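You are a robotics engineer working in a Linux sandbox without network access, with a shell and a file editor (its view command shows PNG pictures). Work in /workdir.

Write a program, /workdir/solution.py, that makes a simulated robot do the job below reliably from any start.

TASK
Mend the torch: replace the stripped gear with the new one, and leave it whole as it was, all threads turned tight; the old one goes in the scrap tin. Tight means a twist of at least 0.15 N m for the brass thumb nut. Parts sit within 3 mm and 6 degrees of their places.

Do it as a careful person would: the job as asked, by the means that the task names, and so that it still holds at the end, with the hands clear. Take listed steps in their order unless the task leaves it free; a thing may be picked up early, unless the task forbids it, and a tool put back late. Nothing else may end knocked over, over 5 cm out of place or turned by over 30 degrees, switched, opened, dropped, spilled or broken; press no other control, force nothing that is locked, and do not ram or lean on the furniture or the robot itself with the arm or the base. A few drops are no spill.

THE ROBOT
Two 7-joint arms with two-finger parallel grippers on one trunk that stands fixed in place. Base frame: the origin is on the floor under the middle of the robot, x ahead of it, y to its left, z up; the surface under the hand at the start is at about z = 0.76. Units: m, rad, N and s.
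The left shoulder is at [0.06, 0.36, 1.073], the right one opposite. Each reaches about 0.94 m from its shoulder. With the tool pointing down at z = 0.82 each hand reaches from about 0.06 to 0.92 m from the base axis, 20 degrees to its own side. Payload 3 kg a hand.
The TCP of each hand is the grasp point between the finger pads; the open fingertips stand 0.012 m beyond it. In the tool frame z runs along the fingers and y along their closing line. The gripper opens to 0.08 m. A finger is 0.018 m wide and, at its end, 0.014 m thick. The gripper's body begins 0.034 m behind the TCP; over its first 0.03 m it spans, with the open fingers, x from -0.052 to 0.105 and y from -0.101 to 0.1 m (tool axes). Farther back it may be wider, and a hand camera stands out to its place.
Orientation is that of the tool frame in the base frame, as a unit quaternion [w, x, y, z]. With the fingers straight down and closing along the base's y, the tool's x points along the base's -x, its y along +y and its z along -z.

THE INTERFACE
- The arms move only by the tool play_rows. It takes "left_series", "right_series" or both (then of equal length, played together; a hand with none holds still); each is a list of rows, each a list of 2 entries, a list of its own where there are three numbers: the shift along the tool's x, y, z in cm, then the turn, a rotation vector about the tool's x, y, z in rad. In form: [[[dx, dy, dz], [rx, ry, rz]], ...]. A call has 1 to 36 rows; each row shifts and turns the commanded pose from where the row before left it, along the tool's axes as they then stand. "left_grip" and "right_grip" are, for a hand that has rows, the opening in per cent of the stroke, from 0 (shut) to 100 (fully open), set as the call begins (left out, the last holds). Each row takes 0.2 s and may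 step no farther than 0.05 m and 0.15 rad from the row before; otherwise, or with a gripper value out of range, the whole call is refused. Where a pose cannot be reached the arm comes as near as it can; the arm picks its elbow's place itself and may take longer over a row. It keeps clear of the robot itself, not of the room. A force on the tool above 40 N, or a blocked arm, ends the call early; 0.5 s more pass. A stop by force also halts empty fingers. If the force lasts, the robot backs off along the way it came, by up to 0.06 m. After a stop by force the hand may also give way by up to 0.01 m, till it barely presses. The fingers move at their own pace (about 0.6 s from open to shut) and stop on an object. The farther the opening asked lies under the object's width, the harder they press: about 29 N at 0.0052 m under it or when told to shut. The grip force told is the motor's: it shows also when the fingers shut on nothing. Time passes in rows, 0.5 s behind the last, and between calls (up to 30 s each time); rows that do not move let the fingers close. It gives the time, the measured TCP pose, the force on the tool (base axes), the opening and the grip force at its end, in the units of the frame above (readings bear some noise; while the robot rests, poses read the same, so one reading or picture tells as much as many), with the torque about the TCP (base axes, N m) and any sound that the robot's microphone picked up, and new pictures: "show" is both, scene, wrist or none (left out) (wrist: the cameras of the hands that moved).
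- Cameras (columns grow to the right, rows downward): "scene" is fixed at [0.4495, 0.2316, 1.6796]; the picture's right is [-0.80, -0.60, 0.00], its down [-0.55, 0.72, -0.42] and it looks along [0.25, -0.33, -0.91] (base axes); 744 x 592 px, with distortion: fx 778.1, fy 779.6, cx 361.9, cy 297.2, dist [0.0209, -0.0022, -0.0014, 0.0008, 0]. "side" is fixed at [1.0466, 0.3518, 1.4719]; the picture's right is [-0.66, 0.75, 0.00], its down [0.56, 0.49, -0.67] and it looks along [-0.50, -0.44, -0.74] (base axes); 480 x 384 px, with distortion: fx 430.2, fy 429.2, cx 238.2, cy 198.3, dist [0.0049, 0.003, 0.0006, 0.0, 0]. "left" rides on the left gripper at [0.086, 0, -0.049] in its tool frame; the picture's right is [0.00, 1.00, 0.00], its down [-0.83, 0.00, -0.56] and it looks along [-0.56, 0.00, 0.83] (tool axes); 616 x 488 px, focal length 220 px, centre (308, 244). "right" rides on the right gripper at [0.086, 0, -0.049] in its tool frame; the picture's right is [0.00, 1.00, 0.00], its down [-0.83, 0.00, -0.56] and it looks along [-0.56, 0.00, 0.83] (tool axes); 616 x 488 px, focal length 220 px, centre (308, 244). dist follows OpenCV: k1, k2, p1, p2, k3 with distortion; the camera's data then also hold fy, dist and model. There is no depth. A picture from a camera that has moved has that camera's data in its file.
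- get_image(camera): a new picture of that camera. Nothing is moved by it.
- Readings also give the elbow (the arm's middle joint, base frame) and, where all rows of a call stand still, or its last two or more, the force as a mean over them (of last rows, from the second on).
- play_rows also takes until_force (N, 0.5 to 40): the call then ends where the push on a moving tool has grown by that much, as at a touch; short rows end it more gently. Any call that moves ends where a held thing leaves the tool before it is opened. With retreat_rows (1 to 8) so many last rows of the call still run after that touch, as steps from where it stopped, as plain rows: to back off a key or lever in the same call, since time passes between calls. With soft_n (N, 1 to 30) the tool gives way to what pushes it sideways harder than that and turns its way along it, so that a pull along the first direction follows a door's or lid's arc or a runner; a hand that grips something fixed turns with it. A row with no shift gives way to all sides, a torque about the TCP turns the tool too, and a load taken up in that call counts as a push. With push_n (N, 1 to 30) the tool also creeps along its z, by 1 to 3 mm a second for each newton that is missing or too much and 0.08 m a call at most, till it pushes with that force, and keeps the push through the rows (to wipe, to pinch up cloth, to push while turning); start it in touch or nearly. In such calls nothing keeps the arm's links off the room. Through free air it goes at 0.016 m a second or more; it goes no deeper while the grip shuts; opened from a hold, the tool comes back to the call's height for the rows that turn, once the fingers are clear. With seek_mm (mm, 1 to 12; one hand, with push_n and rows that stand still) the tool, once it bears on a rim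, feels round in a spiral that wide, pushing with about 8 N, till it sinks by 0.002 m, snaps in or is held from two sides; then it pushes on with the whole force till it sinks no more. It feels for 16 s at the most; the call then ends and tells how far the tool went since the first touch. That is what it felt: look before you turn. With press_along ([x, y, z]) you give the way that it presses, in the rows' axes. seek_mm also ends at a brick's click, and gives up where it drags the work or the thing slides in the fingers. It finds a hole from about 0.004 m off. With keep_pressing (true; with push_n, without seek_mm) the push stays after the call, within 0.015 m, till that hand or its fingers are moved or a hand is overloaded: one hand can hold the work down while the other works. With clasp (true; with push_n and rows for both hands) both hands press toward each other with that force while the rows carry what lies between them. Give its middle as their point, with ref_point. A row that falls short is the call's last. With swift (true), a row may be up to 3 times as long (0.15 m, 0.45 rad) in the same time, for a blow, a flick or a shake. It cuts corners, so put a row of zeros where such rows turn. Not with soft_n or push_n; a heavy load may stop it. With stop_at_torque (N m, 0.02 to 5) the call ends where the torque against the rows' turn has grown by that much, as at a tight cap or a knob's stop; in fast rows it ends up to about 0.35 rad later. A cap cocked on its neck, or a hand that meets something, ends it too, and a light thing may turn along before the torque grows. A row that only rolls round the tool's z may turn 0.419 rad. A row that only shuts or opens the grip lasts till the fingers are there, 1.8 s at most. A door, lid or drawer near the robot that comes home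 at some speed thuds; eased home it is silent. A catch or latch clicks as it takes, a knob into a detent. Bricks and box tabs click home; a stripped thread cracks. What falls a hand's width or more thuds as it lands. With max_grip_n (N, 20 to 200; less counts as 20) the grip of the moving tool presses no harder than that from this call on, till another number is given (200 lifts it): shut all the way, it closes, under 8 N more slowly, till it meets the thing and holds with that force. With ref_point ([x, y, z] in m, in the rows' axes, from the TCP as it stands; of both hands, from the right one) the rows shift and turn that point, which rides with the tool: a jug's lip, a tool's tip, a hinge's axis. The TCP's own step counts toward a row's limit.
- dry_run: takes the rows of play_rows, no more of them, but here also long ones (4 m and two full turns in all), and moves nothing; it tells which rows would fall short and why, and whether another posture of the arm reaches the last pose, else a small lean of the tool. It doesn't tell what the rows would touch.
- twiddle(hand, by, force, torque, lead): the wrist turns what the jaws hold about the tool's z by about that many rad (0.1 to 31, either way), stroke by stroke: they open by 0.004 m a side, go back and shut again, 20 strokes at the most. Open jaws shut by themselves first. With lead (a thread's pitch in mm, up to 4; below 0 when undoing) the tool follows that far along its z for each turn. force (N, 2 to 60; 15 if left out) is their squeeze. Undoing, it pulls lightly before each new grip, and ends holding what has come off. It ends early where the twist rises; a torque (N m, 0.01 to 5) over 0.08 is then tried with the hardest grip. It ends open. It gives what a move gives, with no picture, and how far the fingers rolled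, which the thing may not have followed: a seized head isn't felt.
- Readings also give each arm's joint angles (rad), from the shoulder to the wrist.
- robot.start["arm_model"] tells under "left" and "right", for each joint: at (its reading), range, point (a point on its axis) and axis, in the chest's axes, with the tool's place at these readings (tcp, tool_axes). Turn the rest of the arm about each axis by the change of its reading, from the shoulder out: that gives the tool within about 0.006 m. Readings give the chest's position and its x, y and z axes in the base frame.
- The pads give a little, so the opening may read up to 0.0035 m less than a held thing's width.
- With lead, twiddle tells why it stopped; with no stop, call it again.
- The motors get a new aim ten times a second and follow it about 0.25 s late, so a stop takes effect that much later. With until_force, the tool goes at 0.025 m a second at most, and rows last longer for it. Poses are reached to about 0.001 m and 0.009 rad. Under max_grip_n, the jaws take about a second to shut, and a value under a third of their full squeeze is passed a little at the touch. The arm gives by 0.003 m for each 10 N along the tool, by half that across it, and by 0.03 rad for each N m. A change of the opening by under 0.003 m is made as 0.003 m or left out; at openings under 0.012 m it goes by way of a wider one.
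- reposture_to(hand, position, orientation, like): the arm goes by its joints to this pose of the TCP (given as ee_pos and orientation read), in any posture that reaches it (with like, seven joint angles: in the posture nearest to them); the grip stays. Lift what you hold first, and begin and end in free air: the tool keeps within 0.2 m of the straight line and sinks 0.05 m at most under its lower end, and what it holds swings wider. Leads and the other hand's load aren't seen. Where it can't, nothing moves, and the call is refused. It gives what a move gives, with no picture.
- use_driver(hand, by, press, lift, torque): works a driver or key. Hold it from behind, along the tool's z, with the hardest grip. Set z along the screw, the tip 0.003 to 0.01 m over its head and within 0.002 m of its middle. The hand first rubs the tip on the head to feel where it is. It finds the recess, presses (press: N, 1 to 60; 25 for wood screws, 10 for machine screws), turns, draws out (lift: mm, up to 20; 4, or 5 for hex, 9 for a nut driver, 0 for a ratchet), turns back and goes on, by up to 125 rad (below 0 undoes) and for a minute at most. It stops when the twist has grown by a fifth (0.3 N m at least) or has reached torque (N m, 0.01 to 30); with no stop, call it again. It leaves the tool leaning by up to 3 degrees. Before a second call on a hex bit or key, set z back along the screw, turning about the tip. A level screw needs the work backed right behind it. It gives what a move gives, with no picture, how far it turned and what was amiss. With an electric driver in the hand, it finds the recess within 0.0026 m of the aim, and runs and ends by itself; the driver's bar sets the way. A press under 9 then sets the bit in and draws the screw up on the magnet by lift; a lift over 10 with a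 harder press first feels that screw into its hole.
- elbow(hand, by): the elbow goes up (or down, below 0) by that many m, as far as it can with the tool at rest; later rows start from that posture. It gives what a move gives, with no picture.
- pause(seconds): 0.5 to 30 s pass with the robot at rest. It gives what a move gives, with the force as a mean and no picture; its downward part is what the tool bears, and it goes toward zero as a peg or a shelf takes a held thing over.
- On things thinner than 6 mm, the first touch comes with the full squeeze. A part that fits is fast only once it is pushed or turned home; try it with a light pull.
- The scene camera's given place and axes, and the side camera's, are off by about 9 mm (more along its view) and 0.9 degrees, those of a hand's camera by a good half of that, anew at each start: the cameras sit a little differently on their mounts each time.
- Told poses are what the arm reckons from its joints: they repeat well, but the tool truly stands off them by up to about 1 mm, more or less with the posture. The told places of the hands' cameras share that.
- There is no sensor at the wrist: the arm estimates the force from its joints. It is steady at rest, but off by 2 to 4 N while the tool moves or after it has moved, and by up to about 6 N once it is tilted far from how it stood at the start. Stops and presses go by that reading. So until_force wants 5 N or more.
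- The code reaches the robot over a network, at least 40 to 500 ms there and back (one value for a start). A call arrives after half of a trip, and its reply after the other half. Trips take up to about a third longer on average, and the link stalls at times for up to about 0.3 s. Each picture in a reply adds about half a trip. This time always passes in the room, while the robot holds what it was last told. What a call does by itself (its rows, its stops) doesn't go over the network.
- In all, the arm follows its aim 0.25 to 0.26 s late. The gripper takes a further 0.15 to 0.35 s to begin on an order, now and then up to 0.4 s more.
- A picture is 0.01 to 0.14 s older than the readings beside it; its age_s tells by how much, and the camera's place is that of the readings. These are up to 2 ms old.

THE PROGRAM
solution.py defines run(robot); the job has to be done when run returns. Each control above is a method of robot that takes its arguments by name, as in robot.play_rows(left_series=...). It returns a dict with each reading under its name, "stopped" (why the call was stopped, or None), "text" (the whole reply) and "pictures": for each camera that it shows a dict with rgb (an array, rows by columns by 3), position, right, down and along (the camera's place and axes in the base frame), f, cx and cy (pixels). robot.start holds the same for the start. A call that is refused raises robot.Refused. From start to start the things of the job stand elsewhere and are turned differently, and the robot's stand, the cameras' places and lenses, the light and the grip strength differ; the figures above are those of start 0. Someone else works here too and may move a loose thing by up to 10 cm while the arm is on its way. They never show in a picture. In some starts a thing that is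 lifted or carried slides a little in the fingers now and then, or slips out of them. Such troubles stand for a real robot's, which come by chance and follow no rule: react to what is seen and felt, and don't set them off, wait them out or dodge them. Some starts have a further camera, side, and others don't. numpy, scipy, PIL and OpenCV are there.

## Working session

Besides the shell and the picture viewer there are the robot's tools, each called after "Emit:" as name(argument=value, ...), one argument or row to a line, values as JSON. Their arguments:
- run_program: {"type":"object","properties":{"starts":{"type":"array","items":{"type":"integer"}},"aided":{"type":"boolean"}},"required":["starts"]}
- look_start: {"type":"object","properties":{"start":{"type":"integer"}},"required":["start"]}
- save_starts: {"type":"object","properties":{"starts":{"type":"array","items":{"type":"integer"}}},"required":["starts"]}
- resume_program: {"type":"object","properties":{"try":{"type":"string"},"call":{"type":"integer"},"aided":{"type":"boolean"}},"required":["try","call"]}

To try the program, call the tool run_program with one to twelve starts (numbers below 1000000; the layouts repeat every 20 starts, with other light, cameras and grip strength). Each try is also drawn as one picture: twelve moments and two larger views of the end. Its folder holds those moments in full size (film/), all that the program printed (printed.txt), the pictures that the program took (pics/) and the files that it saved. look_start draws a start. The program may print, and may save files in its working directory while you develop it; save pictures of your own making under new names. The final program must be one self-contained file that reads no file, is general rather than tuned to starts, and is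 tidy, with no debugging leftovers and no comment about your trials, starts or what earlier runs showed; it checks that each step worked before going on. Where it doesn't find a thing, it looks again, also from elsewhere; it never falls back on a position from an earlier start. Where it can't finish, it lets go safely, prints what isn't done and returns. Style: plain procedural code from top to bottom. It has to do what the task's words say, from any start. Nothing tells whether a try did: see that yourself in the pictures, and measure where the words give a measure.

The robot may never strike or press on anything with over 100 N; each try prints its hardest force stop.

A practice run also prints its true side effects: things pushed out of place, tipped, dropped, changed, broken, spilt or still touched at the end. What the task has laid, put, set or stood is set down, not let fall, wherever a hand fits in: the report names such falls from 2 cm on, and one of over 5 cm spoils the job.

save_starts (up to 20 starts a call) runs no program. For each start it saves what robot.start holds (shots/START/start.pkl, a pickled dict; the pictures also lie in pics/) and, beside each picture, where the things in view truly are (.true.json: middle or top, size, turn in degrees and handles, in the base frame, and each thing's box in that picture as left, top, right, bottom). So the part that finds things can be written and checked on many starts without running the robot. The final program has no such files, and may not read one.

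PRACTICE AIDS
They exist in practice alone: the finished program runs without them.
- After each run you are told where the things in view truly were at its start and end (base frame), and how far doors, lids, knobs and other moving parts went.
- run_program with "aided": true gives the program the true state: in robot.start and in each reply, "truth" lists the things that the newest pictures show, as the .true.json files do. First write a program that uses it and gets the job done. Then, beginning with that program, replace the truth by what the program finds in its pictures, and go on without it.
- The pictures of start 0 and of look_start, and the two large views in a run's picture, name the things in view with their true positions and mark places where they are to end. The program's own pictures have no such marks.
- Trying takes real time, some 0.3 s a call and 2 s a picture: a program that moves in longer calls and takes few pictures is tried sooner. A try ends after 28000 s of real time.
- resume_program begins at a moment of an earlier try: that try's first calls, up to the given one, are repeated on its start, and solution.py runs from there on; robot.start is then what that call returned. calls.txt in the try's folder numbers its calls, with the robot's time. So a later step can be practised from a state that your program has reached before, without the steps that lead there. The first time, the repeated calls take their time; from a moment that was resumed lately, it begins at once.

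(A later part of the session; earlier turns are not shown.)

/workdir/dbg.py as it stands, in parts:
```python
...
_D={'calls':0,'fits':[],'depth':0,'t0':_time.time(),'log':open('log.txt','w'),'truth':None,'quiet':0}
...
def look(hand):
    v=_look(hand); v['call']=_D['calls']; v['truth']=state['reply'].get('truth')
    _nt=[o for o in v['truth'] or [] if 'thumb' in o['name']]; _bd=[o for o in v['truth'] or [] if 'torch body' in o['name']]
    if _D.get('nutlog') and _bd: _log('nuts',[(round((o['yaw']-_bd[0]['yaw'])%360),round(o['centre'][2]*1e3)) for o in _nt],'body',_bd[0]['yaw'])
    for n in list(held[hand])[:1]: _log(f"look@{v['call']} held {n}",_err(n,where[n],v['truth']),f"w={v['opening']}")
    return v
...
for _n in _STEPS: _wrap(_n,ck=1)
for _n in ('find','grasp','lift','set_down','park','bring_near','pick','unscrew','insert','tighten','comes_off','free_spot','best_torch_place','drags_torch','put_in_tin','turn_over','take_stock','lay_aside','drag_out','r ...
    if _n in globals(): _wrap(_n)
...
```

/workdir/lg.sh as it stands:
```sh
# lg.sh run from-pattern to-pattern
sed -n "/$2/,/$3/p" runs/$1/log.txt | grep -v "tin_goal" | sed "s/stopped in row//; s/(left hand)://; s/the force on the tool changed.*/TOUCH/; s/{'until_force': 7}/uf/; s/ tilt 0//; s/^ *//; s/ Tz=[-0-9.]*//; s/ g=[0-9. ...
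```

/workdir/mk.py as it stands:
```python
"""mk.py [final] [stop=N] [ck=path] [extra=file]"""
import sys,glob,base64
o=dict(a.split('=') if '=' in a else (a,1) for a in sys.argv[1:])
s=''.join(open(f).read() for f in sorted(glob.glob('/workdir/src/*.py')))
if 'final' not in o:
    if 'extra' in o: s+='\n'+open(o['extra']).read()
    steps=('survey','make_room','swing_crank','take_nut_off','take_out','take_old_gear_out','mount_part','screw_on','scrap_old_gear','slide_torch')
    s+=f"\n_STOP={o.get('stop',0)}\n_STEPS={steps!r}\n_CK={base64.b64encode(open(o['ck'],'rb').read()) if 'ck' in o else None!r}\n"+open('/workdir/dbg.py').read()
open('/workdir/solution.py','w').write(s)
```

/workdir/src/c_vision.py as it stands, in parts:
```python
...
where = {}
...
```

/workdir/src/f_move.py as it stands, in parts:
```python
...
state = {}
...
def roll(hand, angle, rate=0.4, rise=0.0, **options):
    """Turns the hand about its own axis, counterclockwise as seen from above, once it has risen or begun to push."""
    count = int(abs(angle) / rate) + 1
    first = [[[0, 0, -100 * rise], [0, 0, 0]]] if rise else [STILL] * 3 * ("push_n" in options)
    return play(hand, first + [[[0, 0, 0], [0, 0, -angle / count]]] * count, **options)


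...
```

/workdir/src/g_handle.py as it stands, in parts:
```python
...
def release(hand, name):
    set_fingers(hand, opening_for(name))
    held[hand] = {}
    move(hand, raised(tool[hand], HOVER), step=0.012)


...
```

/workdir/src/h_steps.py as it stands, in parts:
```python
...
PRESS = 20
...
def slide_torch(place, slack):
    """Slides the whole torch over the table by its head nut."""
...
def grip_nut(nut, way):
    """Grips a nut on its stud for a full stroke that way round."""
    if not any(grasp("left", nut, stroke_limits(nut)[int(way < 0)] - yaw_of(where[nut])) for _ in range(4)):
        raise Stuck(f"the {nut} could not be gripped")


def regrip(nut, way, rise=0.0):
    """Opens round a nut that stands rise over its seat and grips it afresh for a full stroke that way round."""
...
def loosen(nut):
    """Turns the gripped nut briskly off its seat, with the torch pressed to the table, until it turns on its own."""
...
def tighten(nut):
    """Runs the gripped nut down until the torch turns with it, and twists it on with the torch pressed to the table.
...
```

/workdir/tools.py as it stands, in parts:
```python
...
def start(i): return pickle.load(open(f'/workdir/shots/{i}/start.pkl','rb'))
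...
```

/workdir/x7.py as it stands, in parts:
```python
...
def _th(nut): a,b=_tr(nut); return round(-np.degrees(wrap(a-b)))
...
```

Emit:
run_program(
  starts=[84,86,131,122,127,90],
  aided=true,
)

```text
start 84: the program ran to its end; ended at 472 s after 347 calls; force stops 1, the hardest at 40 N; side effects: none; picture: runs/057_start84/film.png
truly, at the start (base frame, m): torch body middle [0.672, 0.082, 0.792], turned -93.0 degrees; new gear middle [0.669, -0.134, 0.769], turned -86.0 degrees; torch cover middle [0.671, 0.055, 0.798], turned -93.0 degrees; brass thumb nut middle [0.674, 0.114, 0.818], turned -93.0 degrees; brass thumb nut middle [0.667, -0.025, 0.818], turned -93.0 degrees; torch crank middle [0.669, 0.013, 0.842], turned -93.0 degrees; scrap top [0.679, -0.258, 0.764], turned -159.0 degrees; scrap tin middle [0.679, -0.258, 0.771], turned -159.0 degrees; leaflet middle [0.81, 0.053, 0.905], turned -90.0 degrees; dial middle [0.87, 0.32, 0.808], turned to 0.0 degrees (shut 0.0, open 355.0); kitchen timer middle [0.87, 0.32, 0.777], turned -110.0 degrees; pepper mill middle [0.97, -0.25, 0.85], turned 90.0 degrees
truly, at the end (base frame, m): torch body middle [0.672, 0.082, 0.792], turned -93.0 degrees; new gear middle [0.669, -0.134, 0.769], turned -86.0 degrees; torch cover middle [0.671, 0.055, 0.798], turned -93.0 degrees; brass thumb nut middle [0.674, 0.115, 0.818], turned -109.0 degrees; brass thumb nut middle [0.667, -0.024, 0.818], turned -163.0 degrees; torch crank middle [0.685, 0.028, 0.842], turned -2.0 degrees; scrap top [0.679, -0.258, 0.764], turned -159.0 degrees; leaflet middle [0.831, 0.05, 0.905], turned -93.0 degrees; dial middle [0.87, 0.32, 0.808], turned to 0.0 degrees (shut 0.0, open 355.0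); kitchen timer middle [0.87, 0.32, 0.777], turned -110.0 degrees; butter dish lid middle [1.01, 0.17, 0.804], turned 100.0 degrees; marmalade jar middle [0.98, -0.05, 0.822], turned -90.0 degrees; butter dish middle [1.01, 0.17, 0.768], turned 100.0 degrees; scrap tin middle [0.679, -0.258, 0.771], turned -159.0 degrees; salt shaker middle [0.99, -0.17, 0.804], turned 90.0 degrees
truly, parts that move: dial turns from 0 (shut) to 355 (open) degrees: 0 at the start, 0 to 0 on the way, 0 at the end
(th2 ph-0)[P18 True th12 drag-0 z824.9 w23.2>23.9 n4] (th12 ph1)[P28 True th17 drag-5 z823.0 w23.2>23.5 n3] head nut True 16 -6
(th3 ph-1)[P18 True th15 drag-3 z825.0 w23.2>23.9 n5] (th15 ph-0)[P28 False th70 drag-1 z822.8 w23.2>23.5 n10] (th69 ph-1)[P18 True th70 drag0 z825.1 w23.2>23.9 n2] (th70 ph0)[P28 True th69 drag-0 z824.4 w23.2>23.9 n2] tail nut True 70 -13

start 86: the program ran to its end; ended at 411 s after 264 calls; force stops 0; side effects: none; picture: runs/057_start86/film.png
truly, at the start (base frame, m): torch body middle [0.703, 0.248, 0.792], turned -103.0 degrees; new gear middle [0.657, -0.023, 0.769], turned 133.0 degrees; torch cover middle [0.697, 0.222, 0.798], turned -103.0 degrees; brass thumb nut middle [0.711, 0.28, 0.818], turned -103.0 degrees; brass thumb nut middle [0.679, 0.144, 0.818], turned -103.0 degrees; torch crank middle [0.688, 0.181, 0.842], turned -103.0 degrees; scrap top [0.656, -0.154, 0.764], turned -121.0 degrees; scrap tin middle [0.656, -0.154, 0.771], turned -121.0 degrees
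truly, at the end (base frame, m): torch body middle [0.704, 0.249, 0.792], turned -103.0 degrees; new gear middle [0.657, -0.023, 0.769], turned 133.0 degrees; torch cover middle [0.698, 0.222, 0.798], turned -103.0 degrees; brass thumb nut middle [0.711, 0.28, 0.818], turned -146.0 degrees; brass thumb nut middle [0.68, 0.145, 0.818], turned -126.0 degrees; torch crank middle [0.708, 0.194, 0.842], turned -8.0 degrees; scrap top [0.656, -0.154, 0.764], turned -121.0 degrees; dial middle [0.92, 0.42, 0.808], turned to 0.0 degrees (shut 0.0, open 355.0); kitchen timer middle [0.92, 0.42, 0.777], turned -110.0 degrees; leaflet middle [0.889, 0.045, 0.905], turned -93.0 degrees; butter dish lid middle [1.06, 0.27, 0.804], turned 100.0 degrees; butter dish middle [1.06, 0.27, 0.768], turned 100.0 degrees; marmalade jar middle [1.03, 0.05, 0.822], turned -90.0 degrees; scrap tin middle [0.656, -0.154, 0.771], turned -121.0 degrees
truly, parts that move: dial turns from 0 (shut) to 355 (open) degrees: 0 at the start, 0 to 0 on the way, 0 at the end
(th3 ph0)[P18 True th10 drag-1 z824.4 w23.3>24.1 n4] (th10 ph-2)[P28 True th43 drag-12 z822.7 w23.3>23.7 n8] head nut True 43 -12
(th6 ph2)[P18 True th17 drag-2 z825.0 w23.3>24.1 n5] (th16 ph-1)[P28 True th23 drag-3 z822.8 w23.3>23.3 n2] tail nut True 23 -6

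start 131: the program ran to its end; ended at 400 s after 264 calls; force stops 0; side effects: none; picture: runs/057_start131/film.png
truly, at the start (base frame, m): torch body middle [0.666, 0.154, 0.792], turned -68.0 degrees; new gear middle [0.694, -0.015, 0.769], turned -123.0 degrees; torch cover middle [0.677, 0.129, 0.798], turned -68.0 degrees; brass thumb nut middle [0.654, 0.184, 0.818], turned -68.0 degrees; brass thumb nut middle [0.707, 0.055, 0.818], turned -68.0 degrees; torch crank middle [0.692, 0.09, 0.842], turned -68.0 degrees; scrap top [0.729, -0.18, 0.764], turned -56.0 degrees; scrap tin middle [0.729, -0.18, 0.771], turned -56.0 degrees; leaflet middle [0.841, 0.111, 0.905], turned -91.0 degrees; dial middle [0.87, 0.42, 0.808], turned to 0.0 degrees (shut 0.0, open 355.0); kitchen timer middle [0.87, 0.42, 0.777], turned -110.0 degrees
truly, at the end (base frame, m): torch body middle [0.628, 0.154, 0.792], turned -71.0 degrees; new gear middle [0.653, -0.033, 0.769], turned -122.0 degrees; torch cover middle [0.637, 0.128, 0.798], turned -71.0 degrees; brass thumb nut middle [0.618, 0.185, 0.818], turned -88.0 degrees; brass thumb nut middle [0.663, 0.053, 0.818], turned -83.0 degrees; torch crank middle [0.66, 0.11, 0.842], turned 24.0 degrees; scrap top [0.729, -0.18, 0.764], turned -56.0 degrees; leaflet middle [0.841, 0.111, 0.905], turned -91.0 degrees; dial middle [0.87, 0.42, 0.808], turned to 0.0 degrees (shut 0.0, open 355.0); kitchen timer middle [0.87, 0.42, 0.777], turned -110.0 degrees; marmalade jar middle [0.98, 0.05, 0.822], turned -90.0 degrees; scrap tin middle [0.729, -0.18, 0.771], turned -56.0 degrees; butter dish lid middle [1.01, 0.27, 0.804], turned 100.0 degrees; butter dish middle [1.01, 0.27, 0.768],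 turned 100.0 degrees
truly, parts that move: dial turns from 0 (shut) to 355 (open) degrees: 0 at the start, 0 to 0 on the way, 0 at the end; table spoon drawer slides from 0 (shut) to 160 (open) mm: 0 at the start, 0 to 0 on the way, 0 at the end
(th1 ph-1)[P18 True th12 drag-1 z826.2 w23.2>24.0 n4] (th12 ph-0)[P28 True th16 drag-3 z824.5 w23.2>23.8 n3] head nut True 16 -4
(th5 ph0)[P18 True th14 drag-1 z825.9 w23.2>24.2 n4] (th13 ph-0)[P28 True th14 drag-7 z824.6 w23.2>23.4 n2] tail nut True 11 -11

start 122: the program ran to its end; ended at 643 s after 440 calls; force stops 0; side effects: none; picture: runs/057_start122/film.png
truly, at the start (base frame, m): torch body middle [0.648, 0.189, 0.792], turned -119.0 degrees; new gear middle [0.723, 0.025, 0.769], turned -107.0 degrees; torch cover middle [0.635, 0.165, 0.798], turned -119.0 degrees; brass thumb nut middle [0.664, 0.218, 0.818], turned -119.0 degrees; brass thumb nut middle [0.597, 0.095, 0.818], turned -119.0 degrees; torch crank middle [0.615, 0.128, 0.842], turned -119.0 degrees; scrap top [0.683, -0.077, 0.764], turned -73.0 degrees; scrap tin middle [0.683, -0.077, 0.771], turned -73.0 degrees; leaflet middle [0.831, 0.187, 0.905], turned -89.0 degrees; pepper mill middle [0.97, -0.1, 0.85], turned 90.0 degrees
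truly, at the end (base frame, m): torch body middle [0.649, 0.189, 0.792], turned -119.0 degrees; new gear middle [0.723, 0.025, 0.769], turned -107.0 degrees; torch cover middle [0.636, 0.165, 0.798], turned -119.0 degrees; brass thumb nut middle [0.664, 0.218, 0.818], turned -172.0 degrees; brass thumb nut middle [0.597, 0.096, 0.818], turned 162.0 degrees; torch crank middle [0.637, 0.135, 0.842], turned -24.0 degrees; scrap top [0.683, -0.077, 0.764], turned -73.0 degrees; leaflet middle [0.87, 0.183, 0.905], turned -92.0 degrees; scrap tin middle [0.683, -0.077, 0.771], turned -73.0 degrees; dial middle [0.87, 0.47, 0.808], turned to 0.0 degrees (shut 0.0, open 355.0); kitchen timer middle [0.87, 0.47, 0.777], turned -110.0 degrees; marmalade jar middle [0.98, 0.1, 0.822], turned -90.0 degrees; butter dish lid middle [1.01, 0.32, 0.804], turned 100.0 degrees; butter dish middle [1.01, 0.32, 0.768], turned 100.0 degrees; salt shaker middle [0.99, -0.02, 0.804], turned 90.0 degrees; pepper mill middle [0.97, -0.1, 0.85], turned 90.0 degrees
truly, parts that move: dial turns from 0 (shut) to 355 (open) degrees: 0 at the start, 0 to 0 on the way, 0 at the end
(th3 ph-1)[P18 True th11 drag-1 z825.7 w23.2>23.9 n3] (th12 ph-0)[P28 False th51 drag-15 z823.0 w23.2>23.6 n10] (th51 ph-1)[P18 True th51 drag-3 z825.9 w23.2>23.9 n2] (th51 ph-1)[P28 True th54 drag-6 z822.8 w23.2>23.6 n2] head nut True 54 -32
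(th7 ph0)[P18 True th16 drag-3 z824.9 w23.2>23.9 n4] (th16 ph0)[P28 False th69 drag-2 z822.7 w23.2>23.6 n10] (th69 ph1)[P18 True th69 drag0 z825.2 w23.2>23.9 n2] (th70 ph1)[P28 True th80 drag-9 z822.7 w23.2>23.6 n4] tail nut True 79 -25

start 127: the program ran to its end; ended at 395 s after 273 calls; force stops 0; side effects: none; picture: runs/057_start127/film.png
truly, at the start (base frame, m): torch body middle [0.66, 0.315, 0.792], turned -107.0 degrees; new gear middle [0.623, -0.073, 0.769], turned 69.0 degrees; torch cover middle [0.652, 0.29, 0.798], turned -107.0 degrees; brass thumb nut middle [0.669, 0.346, 0.818], turned -107.0 degrees; brass thumb nut middle [0.628, 0.214, 0.818], turned -107.0 degrees; torch crank middle [0.639, 0.25, 0.842], turned -107.0 degrees; scrap top [0.636, 0.107, 0.764], turned 85.0 degrees; scrap tin middle [0.636, 0.107, 0.771], turned 85.0 degrees
truly, at the end (base frame, m): torch body middle [0.641, 0.316, 0.792], turned -108.0 degrees; new gear middle [0.623, -0.073, 0.769], turned 69.0 degrees; torch cover middle [0.633, 0.291, 0.798], turned -108.0 degrees; brass thumb nut middle [0.652, 0.347, 0.818], turned -133.0 degrees; brass thumb nut middle [0.608, 0.215, 0.818], turned -124.0 degrees; torch crank middle [0.64, 0.262, 0.842], turned -13.0 degrees; scrap top [0.636, 0.107, 0.764], turned 85.0 degrees; leaflet middle [0.827, 0.19, 0.905], turned -90.0 degrees; dial middle [0.87, 0.47, 0.808], turned to 0.0 degrees (shut 0.0, open 355.0); scrap tin middle [0.636, 0.107, 0.771], turned 85.0 degrees; kitchen timer middle [0.87, 0.47, 0.777], turned -110.0 degrees; butter dish lid middle [1.01, 0.32, 0.804], turned 100.0 degrees; butter dish middle [1.01, 0.32, 0.768], turned 100.0 degrees; marmalade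 jar middle [0.98, 0.1, 0.822], turned -90.0 degrees
truly, parts that move: dial turns from 0 (shut) to 355 (open) degrees: 0 at the start, 0 to 0 on the way, 0 at the end
(th0 ph2)[P18 True th13 drag-1 z824.5 w23.3>24.0 n5] (th14 ph1)[P28 True th25 drag-8 z822.8 w23.3>23.5 n4] head nut True 25 -8
(th6 ph-1)[P18 True th13 drag0 z824.7 w23.3>24.0 n3] (th12 ph-1)[P28 True th19 drag-4 z824.2 w23.3>24.0 n4] tail nut True 16 -10

start 90: the program ran to its end; ended at 497 s after 355 calls; force stops 0; side effects: none; picture: runs/057_start90/film.png
truly, at the start (base frame, m): torch body middle [0.643, 0.251, 0.792], turned -53.0 degrees; new gear middle [0.696, 0.083, 0.769], turned 149.0 degrees; torch cover middle [0.659, 0.23, 0.798], turned -53.0 degrees; brass thumb nut middle [0.624, 0.277, 0.818], turned -53.0 degrees; brass thumb nut middle [0.707, 0.166, 0.818], turned -53.0 degrees; torch crank middle [0.684, 0.196, 0.842], turned -53.0 degrees; scrap top [0.646, -0.179, 0.764], turned 0.0 degrees; scrap tin middle [0.646, -0.179, 0.771], turned 0.0 degrees; leaflet middle [0.841, 0.115, 0.905], turned -92.0 degrees; pepper mill middle [0.97, -0.15, 0.85], turned 90.0 degrees; salt shaker middle [0.99, -0.07, 0.804], turned 90.0 degrees; marmalade jar middle [0.98, 0.05, 0.822], turned -90.0 degrees; sugar bowl lid middle [0.98, -0.35, 0.836], turned 90.0 degrees
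truly, at the end (base frame, m): torch body middle [0.621, 0.264, 0.792], turned -63.0 degrees; new gear middle [0.67, 0.049, 0.769], turned 147.0 degrees; torch cover middle [0.634, 0.24, 0.798], turned -63.0 degrees; brass thumb nut middle [0.607, 0.293, 0.818], turned -84.0 degrees; brass thumb nut middle [0.67, 0.169, 0.818], turned -119.0 degrees; torch crank middle [0.658, 0.225, 0.842], turned 33.0 degrees; scrap top [0.646, -0.179, 0.764], turned 0.0 degrees; leaflet middle [0.841, 0.115, 0.905], turned -92.0 degrees; dial middle [0.87, 0.42, 0.808], turned to 0.0 degrees (shut 0.0, open 355.0); kitchen timer middle [0.87, 0.42, 0.777], turned -110.0 degrees; butter dish lid middle [1.01, 0.27, 0.804], turned 100.0 degrees; butter dish middle [1.01, 0.27, 0.768], turned 100.0 degrees; scrap tin middle [0.646, -0.179, 0.771], turned 0.0 degrees; marmalade jar middle [0.98, 0.05, 0.822], turned -90.0 degrees
truly, parts that move: dial turns from 0 (shut) to 355 (open) degrees: 0 at the start, 0 to 0 on the way, 0 at the end
(th0 ph-1)[P18 True th10 drag0 z826.4 w23.0>23.7 n3] (th10 ph1)[P28 True th21 drag-2 z824.8 w23.0>23.7 n4] head nut True 22 5
(th6 ph-0)[P18 True th13 drag-2 z825.4 w23.0>23.7 n3] (th13 ph1)[P28 False th51 drag-17 z822.7 w23.0>23.4 n10] (th52 ph1)[P18 True th51 drag-2 z825.3 w23.0>23.7 n2] (th51 ph-0)[P28 True th56 drag-4 z823.1 w23.0>23.4 n2] tail nut True 56 -32
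```

```bash
cd /workdir; cp -r src src_057; rm -r src; cp -r src_051 src; python3 mk.py final; cmp solution.py final_051.py && echo "final restored"; grep -il "crack" runs/05[2-7]*/log.txt; grep -h "STOP: " runs/057_start84/log.txt | grep -v "changed by\|TOUCH" | cut -c1-260 | head -5
```

```text
final restored
        #125 [191] l n=4  {'push_n': 28} (678.6 114.1 823.0 y25.2) F=[-0.9, 0.0, 2.0] Tz=0.05 w=0.0235 g=34.0 STOP: stopped in row 4 (left hand): the force on the tool passed its limit at 40 N (the readings are from after the stop); the commanded pose is now t
```

```bash
cd /workdir; sed -i "s/'drag_out','resists','best_touch'/'drag_out','best_touch'/" dbg.py; python3 - <<'E'
s=open('x7.py').read().split('def _flat')[0]
s+='''
_dt0=drags_torch
def drags_torch(n,way,k,**o):
    r=_dt0(n,way,k,**o)
    if state['reply'].get('truth') and _D.get('say'): print(f"{'P' if o else 'fwd' if way<0 else 'rev'}{'' if r else '-'}:{_th(n)}",end=' ')
    return r
_tn=take_nut_off
def take_nut_off(nut):
    global FREE_TURNS
    if not state['robot'].start.get('truth'): return _tn(nut)
    FREE_TURNS=0; home=where['body']; n='tail nut'
    for rep in range(2):
        grip_nut(n,1); _D['say']=0
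        if rep: loosen(n)
        else: roll('left',.45)
        regrip(n,-1); _D['say']=1; r=tighten(n)
        grip_nut(n,-1); print('| extra',end=' '); drags_torch(n,-1,8,push_n=PRESS); release('left',n); look('left'); print(r,_th(n),flush=True)
        slide_torch(home,.008)
    raise SystemExit
'''
open('x8.py','w').write(s)
E
python3 mk.py extra=x8.py
```

```text
(no output)
```

Emit:
run_program(
  starts=[84,86,131,122,127],
  aided=true,
)

```text
start 84: the program ran to its end; ended at 575 s after 205 calls; force stops 0; side effects: wt case on the floor; wt cover on the floor; picture: runs/058_start84/film.png
truly, at the start (base frame, m): torch body middle [0.672, 0.082, 0.792], turned -93.0 degrees; new gear middle [0.669, -0.134, 0.769], turned -86.0 degrees; torch cover middle [0.671, 0.055, 0.798], turned -93.0 degrees; brass thumb nut middle [0.674, 0.114, 0.818], turned -93.0 degrees; brass thumb nut middle [0.667, -0.025, 0.818], turned -93.0 degrees; torch crank middle [0.669, 0.013, 0.842], turned -93.0 degrees; scrap top [0.679, -0.258, 0.764], turned -159.0 degrees; scrap tin middle [0.679, -0.258, 0.771], turned -159.0 degrees; leaflet middle [0.81, 0.053, 0.905], turned -90.0 degrees; dial middle [0.87, 0.32, 0.808], turned to 0.0 degrees (shut 0.0, open 355.0); kitchen timer middle [0.87, 0.32, 0.777], turned -110.0 degrees; pepper mill middle [0.97, -0.25, 0.85], turned 90.0 degrees
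truly, at the end (base frame, m): torch body middle [0.278, 0.046, 0.069], turned -166.0 degrees; new gear middle [0.594, -0.091, 0.769], turned -142.0 degrees; big black gear middle [0.237, 0.002, 0.085], turned 56.0 degrees; torch cover middle [0.255, 0.035, 0.078], turned -166.0 degrees; brass thumb nut middle [0.314, 0.029, 0.057], turned -166.0 degrees; brass thumb nut middle [0.187, -0.004, 0.104], turned -165.0 degrees; torch crank middle [0.246, -0.03, 0.068], turned 56.0 degrees; scrap top [0.679, -0.258, 0.764], turned -159.0 degrees; scrap tin middle [0.679, -0.258, 0.771], turned -159.0 degrees
truly, parts that move: dial turns from 0 (shut) to 355 (open) degrees: 0 at the start, 0 to 0 on the way, 0 at the end
fwd:5 P-:18 P:19 P:20 rev:19 | extra P:19 True 19
Stopped: the body is nowhere to be seen. Not done: open the torch, change the gear, close the torch, scrap the old gear, put the torch back.

start 86: the program ran to its end; ended at 453 s after 264 calls; force stops 0; side effects: none; picture: runs/058_start86/film.png
truly, at the start (base frame, m): torch body middle [0.703, 0.248, 0.792], turned -103.0 degrees; new gear middle [0.657, -0.023, 0.769], turned 133.0 degrees; torch cover middle [0.697, 0.222, 0.798], turned -103.0 degrees; brass thumb nut middle [0.711, 0.28, 0.818], turned -103.0 degrees; brass thumb nut middle [0.679, 0.144, 0.818], turned -103.0 degrees; torch crank middle [0.688, 0.181, 0.842], turned -103.0 degrees; scrap top [0.656, -0.154, 0.764], turned -121.0 degrees; scrap tin middle [0.656, -0.154, 0.771], turned -121.0 degrees
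truly, at the end (base frame, m): torch body middle [0.705, 0.247, 0.792], turned -102.0 degrees; new gear middle [0.657, -0.023, 0.769], turned 133.0 degrees; torch cover middle [0.699, 0.221, 0.798], turned -102.0 degrees; brass thumb nut middle [0.711, 0.279, 0.818], turned -101.0 degrees; brass thumb nut middle [0.682, 0.143, 0.818], turned -118.0 degrees; torch crank middle [0.708, 0.193, 0.842], turned -9.0 degrees; scrap top [0.656, -0.154, 0.764], turned -121.0 degrees; dial middle [0.92, 0.42, 0.808], turned to 0.0 degrees (shut 0.0, open 355.0); kitchen timer middle [0.92, 0.42, 0.777], turned -110.0 degrees; leaflet middle [0.889, 0.045, 0.905], turned -93.0 degrees; butter dish lid middle [1.06, 0.27, 0.804], turned 100.0 degrees; butter dish middle [1.06, 0.27, 0.768], turned 100.0 degrees; marmalade jar middle [1.03, 0.05, 0.822], turned -90.0 degrees; scrap tin middle [0.656, -0.154, 0.771], turned -121.0 degrees
truly, parts that move: dial turns from 0 (shut) to 355 (open) degrees: 0 at the start, 0 to 0 on the way, 0 at the end
fwd:6 P-:16 P:18 P:19 rev:18 | extra P:18 True 19
fwd:5 P-:17 P:18 P:18 rev:11 | extra P:15 True 16

start 131: the program ran to its end; ended at 541 s after 298 calls; force stops 0; side effects: none; picture: runs/058_start131/film.png
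truly, at the start (base frame, m): torch body middle [0.666, 0.154, 0.792], turned -68.0 degrees; new gear middle [0.694, -0.015, 0.769], turned -123.0 degrees; torch cover middle [0.677, 0.129, 0.798], turned -68.0 degrees; brass thumb nut middle [0.654, 0.184, 0.818], turned -68.0 degrees; brass thumb nut middle [0.707, 0.055, 0.818], turned -68.0 degrees; torch crank middle [0.692, 0.09, 0.842], turned -68.0 degrees; scrap top [0.729, -0.18, 0.764], turned -56.0 degrees; scrap tin middle [0.729, -0.18, 0.771], turned -56.0 degrees; leaflet middle [0.841, 0.111, 0.905], turned -91.0 degrees; dial middle [0.87, 0.42, 0.808], turned to 0.0 degrees (shut 0.0, open 355.0); kitchen timer middle [0.87, 0.42, 0.777], turned -110.0 degrees
truly, at the end (base frame, m): torch body middle [0.63, 0.155, 0.792], turned -69.0 degrees; new gear middle [0.653, -0.032, 0.769], turned -123.0 degrees; torch cover middle [0.64, 0.129, 0.798], turned -69.0 degrees; brass thumb nut middle [0.618, 0.185, 0.818], turned -69.0 degrees; brass thumb nut middle [0.669, 0.055, 0.818], turned -84.0 degrees; torch crank middle [0.663, 0.111, 0.842], turned 26.0 degrees; scrap top [0.729, -0.18, 0.764], turned -56.0 degrees; leaflet middle [0.841, 0.111, 0.905], turned -91.0 degrees; dial middle [0.87, 0.42, 0.808], turned to 0.0 degrees (shut 0.0, open 355.0); kitchen timer middle [0.87, 0.42, 0.777], turned -110.0 degrees; marmalade jar middle [0.98, 0.05, 0.822], turned -90.0 degrees; scrap tin middle [0.729, -0.18, 0.771], turned -56.0 degrees; butter dish lid middle [1.01, 0.27, 0.804], turned 100.0 degrees; butter dish middle [1.01, 0.27, 0.768], turned 100.0 degrees
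truly, parts that move: dial turns from 0 (shut) to 355 (open) degrees: 0 at the start, 0 to 0 on the way, 0 at the end
fwd:5 P-:14 P:14 P:16 rev:16 | extra P:16 True 16
fwd:4 P-:15 P:15 P:15 rev:15 | extra P:15 True 15

start 122: the program ran to its end; ended at 553 s after 202 calls; force stops 0; side effects: wt case on the floor; wt bridge on the floor; wt big on the floor; wt cover on the floor; wt nut0 on the floor; wt crank on the floor; picture: runs/058_start122/film.png
truly, at the start (base frame, m): torch body middle [0.648, 0.189, 0.792], turned -119.0 degrees; new gear middle [0.723, 0.025, 0.769], turned -107.0 degrees; torch cover middle [0.635, 0.165, 0.798], turned -119.0 degrees; brass thumb nut middle [0.664, 0.218, 0.818], turned -119.0 degrees; brass thumb nut middle [0.597, 0.095, 0.818], turned -119.0 degrees; torch crank middle [0.615, 0.128, 0.842], turned -119.0 degrees; scrap top [0.683, -0.077, 0.764], turned -73.0 degrees; scrap tin middle [0.683, -0.077, 0.771], turned -73.0 degrees; leaflet middle [0.831, 0.187, 0.905], turned -89.0 degrees; pepper mill middle [0.97, -0.1, 0.85], turned 90.0 degrees
truly, at the end (base frame, m): torch body middle [0.282, 0.159, 0.055], turned 178.0 degrees; new gear middle [0.723, 0.025, 0.769], turned -107.0 degrees; torch cover middle [0.255, 0.156, 0.057], turned 178.0 degrees; brass thumb nut middle [0.309, 0.142, 0.028], turned 178.0 degrees; brass thumb nut middle [0.173, 0.147, 0.059], turned -165.0 degrees; torch crank middle [0.201, 0.12, 0.014], turned 175.0 degrees; scrap top [0.683, -0.077, 0.764], turned -73.0 degrees
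truly, parts that move: dial turns from 0 (shut) to 355 (open) degrees: 0 at the start, 0 to 0 on the way, 0 at the end
fwd:7 P-:17 P:17 P-:20 rev:19 | extra P:20 True 20
Stopped: the body is nowhere to be seen. Not done: open the torch, change the gear, close the torch, scrap the old gear, put the torch back.

start 127: the program ran to its end; ended at 548 s after 209 calls; force stops 0; side effects: wt case on the floor; wt small on the floor; wt bridge on the floor; wt big on the floor; wt cover on the floor; wt worn on the floor; picture: runs/058_start127/film.png
truly, at the start (base frame, m): torch body middle [0.66, 0.315, 0.792], turned -107.0 degrees; new gear middle [0.623, -0.073, 0.769], turned 69.0 degrees; torch cover middle [0.652, 0.29, 0.798], turned -107.0 degrees; brass thumb nut middle [0.669, 0.346, 0.818], turned -107.0 degrees; brass thumb nut middle [0.628, 0.214, 0.818], turned -107.0 degrees; torch crank middle [0.639, 0.25, 0.842], turned -107.0 degrees; scrap top [0.636, 0.107, 0.764], turned 85.0 degrees; scrap tin middle [0.636, 0.107, 0.771], turned 85.0 degrees
truly, at the end (base frame, m): torch body middle [0.138, 0.31, 0.036], turned 176.0 degrees; new gear middle [0.623, -0.073, 0.769], turned 69.0 degrees; torch cover middle [0.111, 0.306, 0.036], turned 176.0 degrees; brass thumb nut middle [0.169, 0.282, 0.036], turned 176.0 degrees; brass thumb nut middle [0.03, 0.291, 0.036], turned 176.0 degrees; torch crank middle [0.087, 0.252, 0.024], turned -10.0 degrees; scrap top [0.636, 0.107, 0.764], turned 85.0 degrees
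truly, parts that move: dial turns from 0 (shut) to 355 (open) degrees: 0 at the start, 0 to 0 on the way, 0 at the end
fwd:5 P-:16 P:17 P:18 rev:18 | extra P:18 True 19
Stopped: the body is nowhere to be seen. Not done: open the torch, change the gear, close the torch, scrap the old gear, put the torch back.
```

```bash
cd /workdir; python3 mk.py final; cmp solution.py final_051.py && echo "final restored"
```

```text
final restored
```

```bash
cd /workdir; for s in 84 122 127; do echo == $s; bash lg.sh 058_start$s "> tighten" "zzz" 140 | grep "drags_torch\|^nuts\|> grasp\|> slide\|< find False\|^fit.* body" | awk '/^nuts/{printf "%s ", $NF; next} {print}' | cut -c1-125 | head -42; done
```

```text
== 84
> drags_torch tail nut -1 90
-92.0 -92.0 -92.0 -92.0 -92.0 -92.0 -93.0 -97.0 < drags_torch True 51s
> drags_torch tail nut -1 8
-97.0 -97.0 -99.0 -99.0 -99.0 -99.0 -99.0 -99.0 < drags_torch False 70s
fit@103 body q=0.82 (646.8 53.3 760.3 y-98.9) d=[-0.1 -0.4 0.6 0.8 2.2 -1.3] err [-0. 1. 0.4] 0.1
> drags_torch tail nut -1 8
-99.0 -99.0 -99.0 -99.0 -101.0 -105.0 < drags_torch True 55s
fit@120 body q=0.79 (657.4 49.6 760.0 y-104.9) d=[ 0.1 -0.3 0.3 0.5 0.2 -0.3] err [0.3 0.7 0.1] 0.1
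> drags_torch tail nut -1 8
-109.0 < drags_torch True 8s
fit@127 body q=0.73 (665.6 47.4 760.2 y-109.4) d=[ 0.3 0.2 -0. -1.3 -0.9 -3.8] err [0.6 0.8 0.3] -0.4
> drags_torch tail nut 1 5
-109.0 -109.0 -104.0 < drags_torch True 23s
> grasp left tail nut -1.7800
fit@139 body q=0.88 (658.6 49.8 760.6 y-103.5) d=[-0.1 -0.3 0.6 -4.1 2.8 2.4] err [-0.2 1. 0.7] 0.5
fit@139 body q=0.87 (658.5 49.8 760.6 y-103.4) d=[-0.1 -0.3 0.6 -4.2 2.7 2.5] err [-0.2 1. 0.7] 0.6
> drags_torch tail nut -1 8
-109.0 < drags_torch True 9s
> slide_torch (636.0 55.9 759.8 y-92.6) 0.0080
> grasp left head nut 1.8946
fit@149 body q=0.92 (667.9 45.7 759.8 y-108.7) d=[ 0.1 0.4 -0.2 -1.5 3.2 -2.3] err [ 0.5 1.3 -0.1] 0.3
fit@149 body q=0.91 (667.9 45.7 759.8 y-108.7) d=[ 0.1 0.4 -0.2 -1.5 3.2 -2.3] err [ 0.5 1.3 -0.1] 0.3
fit@156 body q=0.95 (636.3 55.7 759.6 y-92.6) d=[ 0.2 0.3 -0.4 -1.1 1.3 -1.5] err [ 0.5 1.7 -0.3] 0.4
fit@156 body q=0.95 (636.3 55.7 759.6 y-92.6) d=[ 0.2 0.3 -0.4 -1.1 1.3 -1.5] err [ 0.5 1.7 -0.3] 0.4
> grasp left tail nut -6.5722
fit@158 body q=0.81 (636.2 55.4 760.2 y-92.6) d=[ 0.3 -0.1 0.2 -3.4 2.2 0.4] err [0.4 1.4 0.2] 0.4
fit@158 body q=0.81 (636.2 55.4 760.2 y-92.6) d=[ 0.3 -0.1 0.2 -3.5 2.2 0.5] err [0.4 1.4 0.2] 0.4
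fit@165 body q=0.15 (636.2 55.0 760.3 y-90.9) d=[ 0.5 0.1 0.1 -0.1 1.8 29.9] err [65.7 22. 0.4] -37.9
> grasp left tail nut -6.2832
fit@167 body q=0.11 (637.4 54.9 759.6 y-91.8) d=[ 0.4 1.3 -0.4 -1.4 0.4 14.2] err [67.3 21.9 -0.4] -38.8
fit@167 body q=0.14 (627.4 54.5 759.8 y-84.6) d=[ 1.4 -8.7 -0.2 0.7 0.5 139.8] err [53.8 21.4 -0.2] -31.6
> grasp left tail nut -0.6859
fit@173 body q=0.91 (587.4 39.2 760.6 y-53.2) d=[ 0.4 -0. 0.6 -0.4 3.6 0.1] err [0.2 0.9 0.7] -0.2
fit@173 body q=0.91 (587.4 39.2 760.6 y-53.2) d=[ 0.4 -0. 0.6 -0.5 3.6 0. ] err [0.2 0.8 0.7] -0.2
> drags_torch tail nut 1 4
-48.0 < drags_torch True 6s
fit@181 body q=0.82 (581.2 33.8 760.0 y-47.4) d=[-0.1 -0.3 -0.3 -0.5 -1.6 1.5] err [-0.1 0.7 0.1] 0.6
fit@187 body q=0.11 (578.1 34.4 759.9 y-47.8) d=[-2.5 -1.9 -0.1 0.6 0.1 -8.4] err [35.9 64.4 28. ] -40.8 tilt 12
> grasp left tail nut -6.2832
fit@189 body q=0.04 (567.0 38.8 760.1 y-45.6) d=[-13.3 -7. 0.1 0. 0. 30.9] err [270.1 12.1 766.1] 120.4 tilt 92
fit@189 body q=0.07 (585.4 23.8 759.9 y-60.9) d=[ 10.2 -3.7 -0.1 0.6 -0.1 -236.5] err [294.3 1.4 765.9] 105.1 tilt 92
== 122
> drags_torch tail nut -1 90
-118.0 -118.0 -118.0 -119.0 -118.0 -119.0 -119.0 -122.0 < drags_torch True 61s
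> drags_torch tail nut -1 8
-122.0 -122.0 -122.0 -122.0 -122.0 -122.0 -122.0 -122.0 < drags_torch False 78s
fit@80 body q=0.78 (640.9 163.5 760.5 y-122.1) d=[-0.2 0.1 0.7 -0.5 2.7 -0.3] err [0.3 0.3 0.6] -0.1
> drags_torch tail nut -1 8
-122.0 -122.0 -122.0 -126.0 < drags_torch True 38s
fit@93 body q=0.78 (648.5 159.5 760.4 y-125.7) d=[-0.1 0.6 0.4 0.8 1.6 -0.1] err [0.2 0.5 0.6] 0.3
> drags_torch tail nut -1 8
-126.0 -126.0 -125.0 -127.0 -128.0 -129.0 -129.0 -129.0 < drags_torch False 83s
fit@114 body q=0.73 (654.7 156.3 760.1 y-128.4) d=[ 0. 0.2 0.2 1.7 0.1 -0.1] err [0.4 0.5 0.2] 0.6
fit@119 body q=0.69 (654.6 156.6 759.8 y-128.6) d=[-0.2 -0.2 -0.3 1.8 -2.7 -4.5] err [ 0.5 0.7 -0.2] 0.4
> drags_torch tail nut 1 5
-124.0 < drags_torch True 7s
> grasp left tail nut -1.7685
fit@128 body q=0.88 (648.4 160.4 760.5 y-123.4) d=[ 0.5 -0.1 0.5 -2.6 2.6 1.1] err [-0.7 1. 0.5] 0.6
fit@128 body q=0.88 (648.4 160.4 760.5 y-123.4) d=[ 0.5 -0.1 0.5 -2.8 2.5 1.1] err [-0.8 0.9 0.6] 0.6
> drags_torch tail nut -1 8
-123.0 -123.0 -123.0 -123.0 -127.0 -128.0 < drags_torch True 69s
> slide_torch (635.3 166.0 760.2 y-118.4) 0.0080
> grasp left head nut 2.2259
fit@148 body q=0.85 (656.9 155.6 759.8 y-127.5) d=[ 0.1 0.2 -0.2 -2.3 1.1 0.4] err [-0.6 1. -0.1] 0.5
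fit@148 body q=0.85 (656.9 155.6 759.8 y-127.5) d=[ 0.1 0.2 -0.2 -2.1 1.2 0.4] err [-0.6 1. -0.1] 0.5
fit@155 body q=0.90 (635.4 167.2 759.8 y-118.7) d=[-1.2 -0.4 -0.2 -2. 4.1 -5.4] err [ 0.4 0.9 -0.1] 0.3
fit@155 body q=0.90 (635.4 167.2 759.8 y-118.7) d=[-1.2 -0.5 -0.2 -2.1 4. -5.7] err [ 0.4 0.9 -0.1] 0.3
> grasp left tail nut -6.4519
fit@157 body q=0.74 (635.6 167.3 760.0 y-118.8) d=[-0.1 0.1 -0. -2.4 2.7 -2. ] err [0.6 1. 0. ] 0.2
fit@157 body q=0.74 (635.6 167.3 760.0 y-118.8) d=[-0.1 0.1 -0. -2.4 2.7 -1.9] err [0.6 1. 0. ] 0.2
fit@164 body q=0.17 (635.6 168.0 759.8 y-117.8) d=[-0.6 -0.3 -0.1 -0.4 -0.1 18.5] err [70.2 -9.1 -0.1] -38.8
> grasp left tail nut -6.2832
fit@166 body q=0.12 (635.8 168.0 759.0 y-118.3) d=[-0.7 -0.1 -1. -0.9 0.5 9.2] err [70.6 -9.3 -0.9] -39.3
fit@166 body q=0.12 (633.9 169.0 759.6 y-116.5) d=[-0.7 -2.3 -0.4 0.5 0.4 41.4] err [68. -7.8 -0.4] -37.5
> grasp left tail nut -0.6956
fit@170 body q=0.80 (583.1 175.4 760.3 y-78.9) d=[0.7 0.1 0.3 0.1 3.1 0.3] err [-0.1 0.9 0.3] 0.1
fit@170 body q=0.79 (583.1 175.4 760.3 y-78.9) d=[0.7 0.2 0.3 0.3 3. 0.4] err [-0.1 0.9 0.3] 0.1
> drags_torch tail nut 1 4
-73.0 < drags_torch True 7s
fit@178 body q=0.81 (575.4 174.1 760.4 y-72.5) d=[ 0.4 -0.2 0.3 0.4 -0.1 -0.9] err [0.3 0.8 0.4] 0.5
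fit@184 body q=0.06 (572.0 172.1 760.5 y-73.6) d=[ 0.9 -3.9 0.1 0. -0. -19.1] err [57.4 46. 38.5] -42.6 tilt 15
> grasp left tail nut -6.2832
fit@186 body q=0.03 (569.8 171.9 759.5 y-75.9) d=[ 0.3 -6.1 -0.5 0.1 -0.9 -58.3] err [281.2 39.1 777.4] 106.1 tilt 141
fit@186 body q=0.04 (571.7 161.9 760.4 y-75.9) d=[ 10.5 -7.2 0.4 0. -0.1 -59.3] err [283.2 29. 778.4] 106.1 tilt 141
== 127
> drags_torch tail nut -1 90
-108.0 -108.0 -108.0 -108.0 -108.0 -108.0 -109.0 -114.0 < drags_torch True 52s
> drags_torch tail nut -1 8
-114.0 -115.0 -115.0 -115.0 -115.0 -115.0 -115.0 -115.0 < drags_torch False 76s
fit@89 body q=0.83 (642.4 285.0 759.7 y-114.6) d=[-0.1 -1. 0.2 -0.7 3. 1.3] err [-0.4 -0.4 -0.3] 0.4
> drags_torch tail nut -1 8
-114.0 -114.0 -114.0 -115.0 -119.0 < drags_torch True 49s
fit@104 body q=0.83 (650.6 281.9 759.7 y-119.0) d=[ 0.2 -0. -0.1 0.5 1.6 -5.5] err [-0.3 -0.5 -0.2] -0.0
> drags_torch tail nut -1 8
-119.0 -119.0 -119.0 -119.0 -120.0 -124.0 < drags_torch True 59s
fit@121 body q=0.67 (658.8 277.1 759.5 y-123.8) d=[ 1.3 -0. -0.1 2.9 -3.5 -6.1] err [-1.1 -1.5 -0.6] 0.2
> drags_torch tail nut 1 5
-124.0 -124.0 -121.0 -116.0 < drags_torch True 30s
> grasp left tail nut -1.8118
fit@135 body q=0.94 (650.8 283.8 759.8 y-116.1) d=[-1.2 -0.1 -0.2 -1.7 2.7 0.6] err [-0.3 0.1 -0.1] -0.1
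fit@135 body q=0.94 (650.8 283.8 759.8 y-116.1) d=[-1.2 -0.1 -0.2 -1.7 2.8 0.7] err [-0.3 0.1 -0.1] -0.1
> drags_torch tail nut -1 8
-116.0 -116.0 -116.0 -116.0 -119.0 -123.0 < drags_torch True 66s
> slide_torch (633.0 289.4 759.4 y-107.5) 0.0080
> grasp left head nut 2.1411
fit@155 body q=0.95 (661.9 278.5 759.5 y-122.9) d=[ 0.4 0.5 -0.5 0.6 1.7 -3.2] err [-0.4 -0.8 -0.4] 0.1
fit@155 body q=0.95 (661.9 278.5 759.5 y-122.9) d=[ 0.4 0.5 -0.5 0.7 1.7 -3.1] err [-0.4 -0.8 -0.4] 0.1
fit@162 body q=0.95 (633.5 289.4 759.6 y-107.8) d=[-0.1 0.5 -0.4 -0. 1.6 -5.4] err [-0.3 0.1 -0.4] 0.2
fit@162 body q=0.94 (633.5 289.4 759.6 y-107.8) d=[-0.1 0.5 -0.4 0.2 1.6 -5.4] err [-0.3 0.1 -0.4] 0.2
> grasp left tail nut -0.2730
fit@164 body q=0.79 (632.2 288.9 759.5 y-107.9) d=[ 0.9 -1.1 -0.5 -2.9 -2.7 -1. ] err [-1.5 -0.4 -0.6] 0.1
fit@164 body q=0.79 (632.2 288.9 759.5 y-107.9) d=[ 0.9 -1.1 -0.5 -2.8 -2.7 -1. ] err [-1.5 -0.4 -0.6] 0.1
fit@171 body q=0.10 (632.6 288.9 759.6 y-107.2) d=[-0.2 0.4 0.1 -0.5 -0. 11. ] err [72.6 2.7 -0.5] -40.2
> grasp left tail nut -6.2832
fit@173 body q=0.12 (630.0 289.5 759.0 y-105.6) d=[ 0. -2.3 -1. -1.1 0.8 39.8] err [69.2 3.6 -0.9] -38.6
fit@173 body q=0.14 (637.6 287.3 760.7 y-110.4) d=[ -0.2 5.6 0.7 0.6 -0.8 -44.5] err [79. 0.6 0.7] -43.4
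> grasp left tail nut -0.7201
fit@177 body q=0.83 (577.5 285.6 760.1 y-66.5) d=[ 0.4 -1.6 0.1 -3.1 -0.5 -0.1] err [-1.3 -1.7 0.1] 0.5
fit@177 body q=0.83 (577.4 285.6 760.1 y-66.5) d=[ 0.4 -1.6 0.1 -3.3 -0.5 -0.2] err [-1.3 -1.6 0.1] 0.5
> drags_torch tail nut 1 4
-61.0 < drags_torch True 6s
fit@185 body q=0.80 (571.1 282.3 760.1 y-61.4) d=[-0.1 0.2 0.3 0.3 0.5 1. ] err [-0.9 -1. 0.1] -0.4
fit@191 body q=0.05 (564.2 283.1 761.3 y-61.2) d=[-4. -5.7 1.1 0. -0.2 1.9] err [39.2 53.8 38.3] -38.2 tilt 15
> grasp left tail nut -6.2832
fit@193 body q=0.04 (572.6 288.8 760.1 y-59.7) d=[-4.9 4.5 0.1 0. 0.9 29.5] err [421. 2.1 760.2] 124.3 tilt 90
fit@193 body q=0.09 (560.9 289.6 760.3 y-59.7) d=[-11.3 -5.5 0.3 0.1 1.5 28.4] err [409.3 2.9 760.4] 124.3 tilt 90
```

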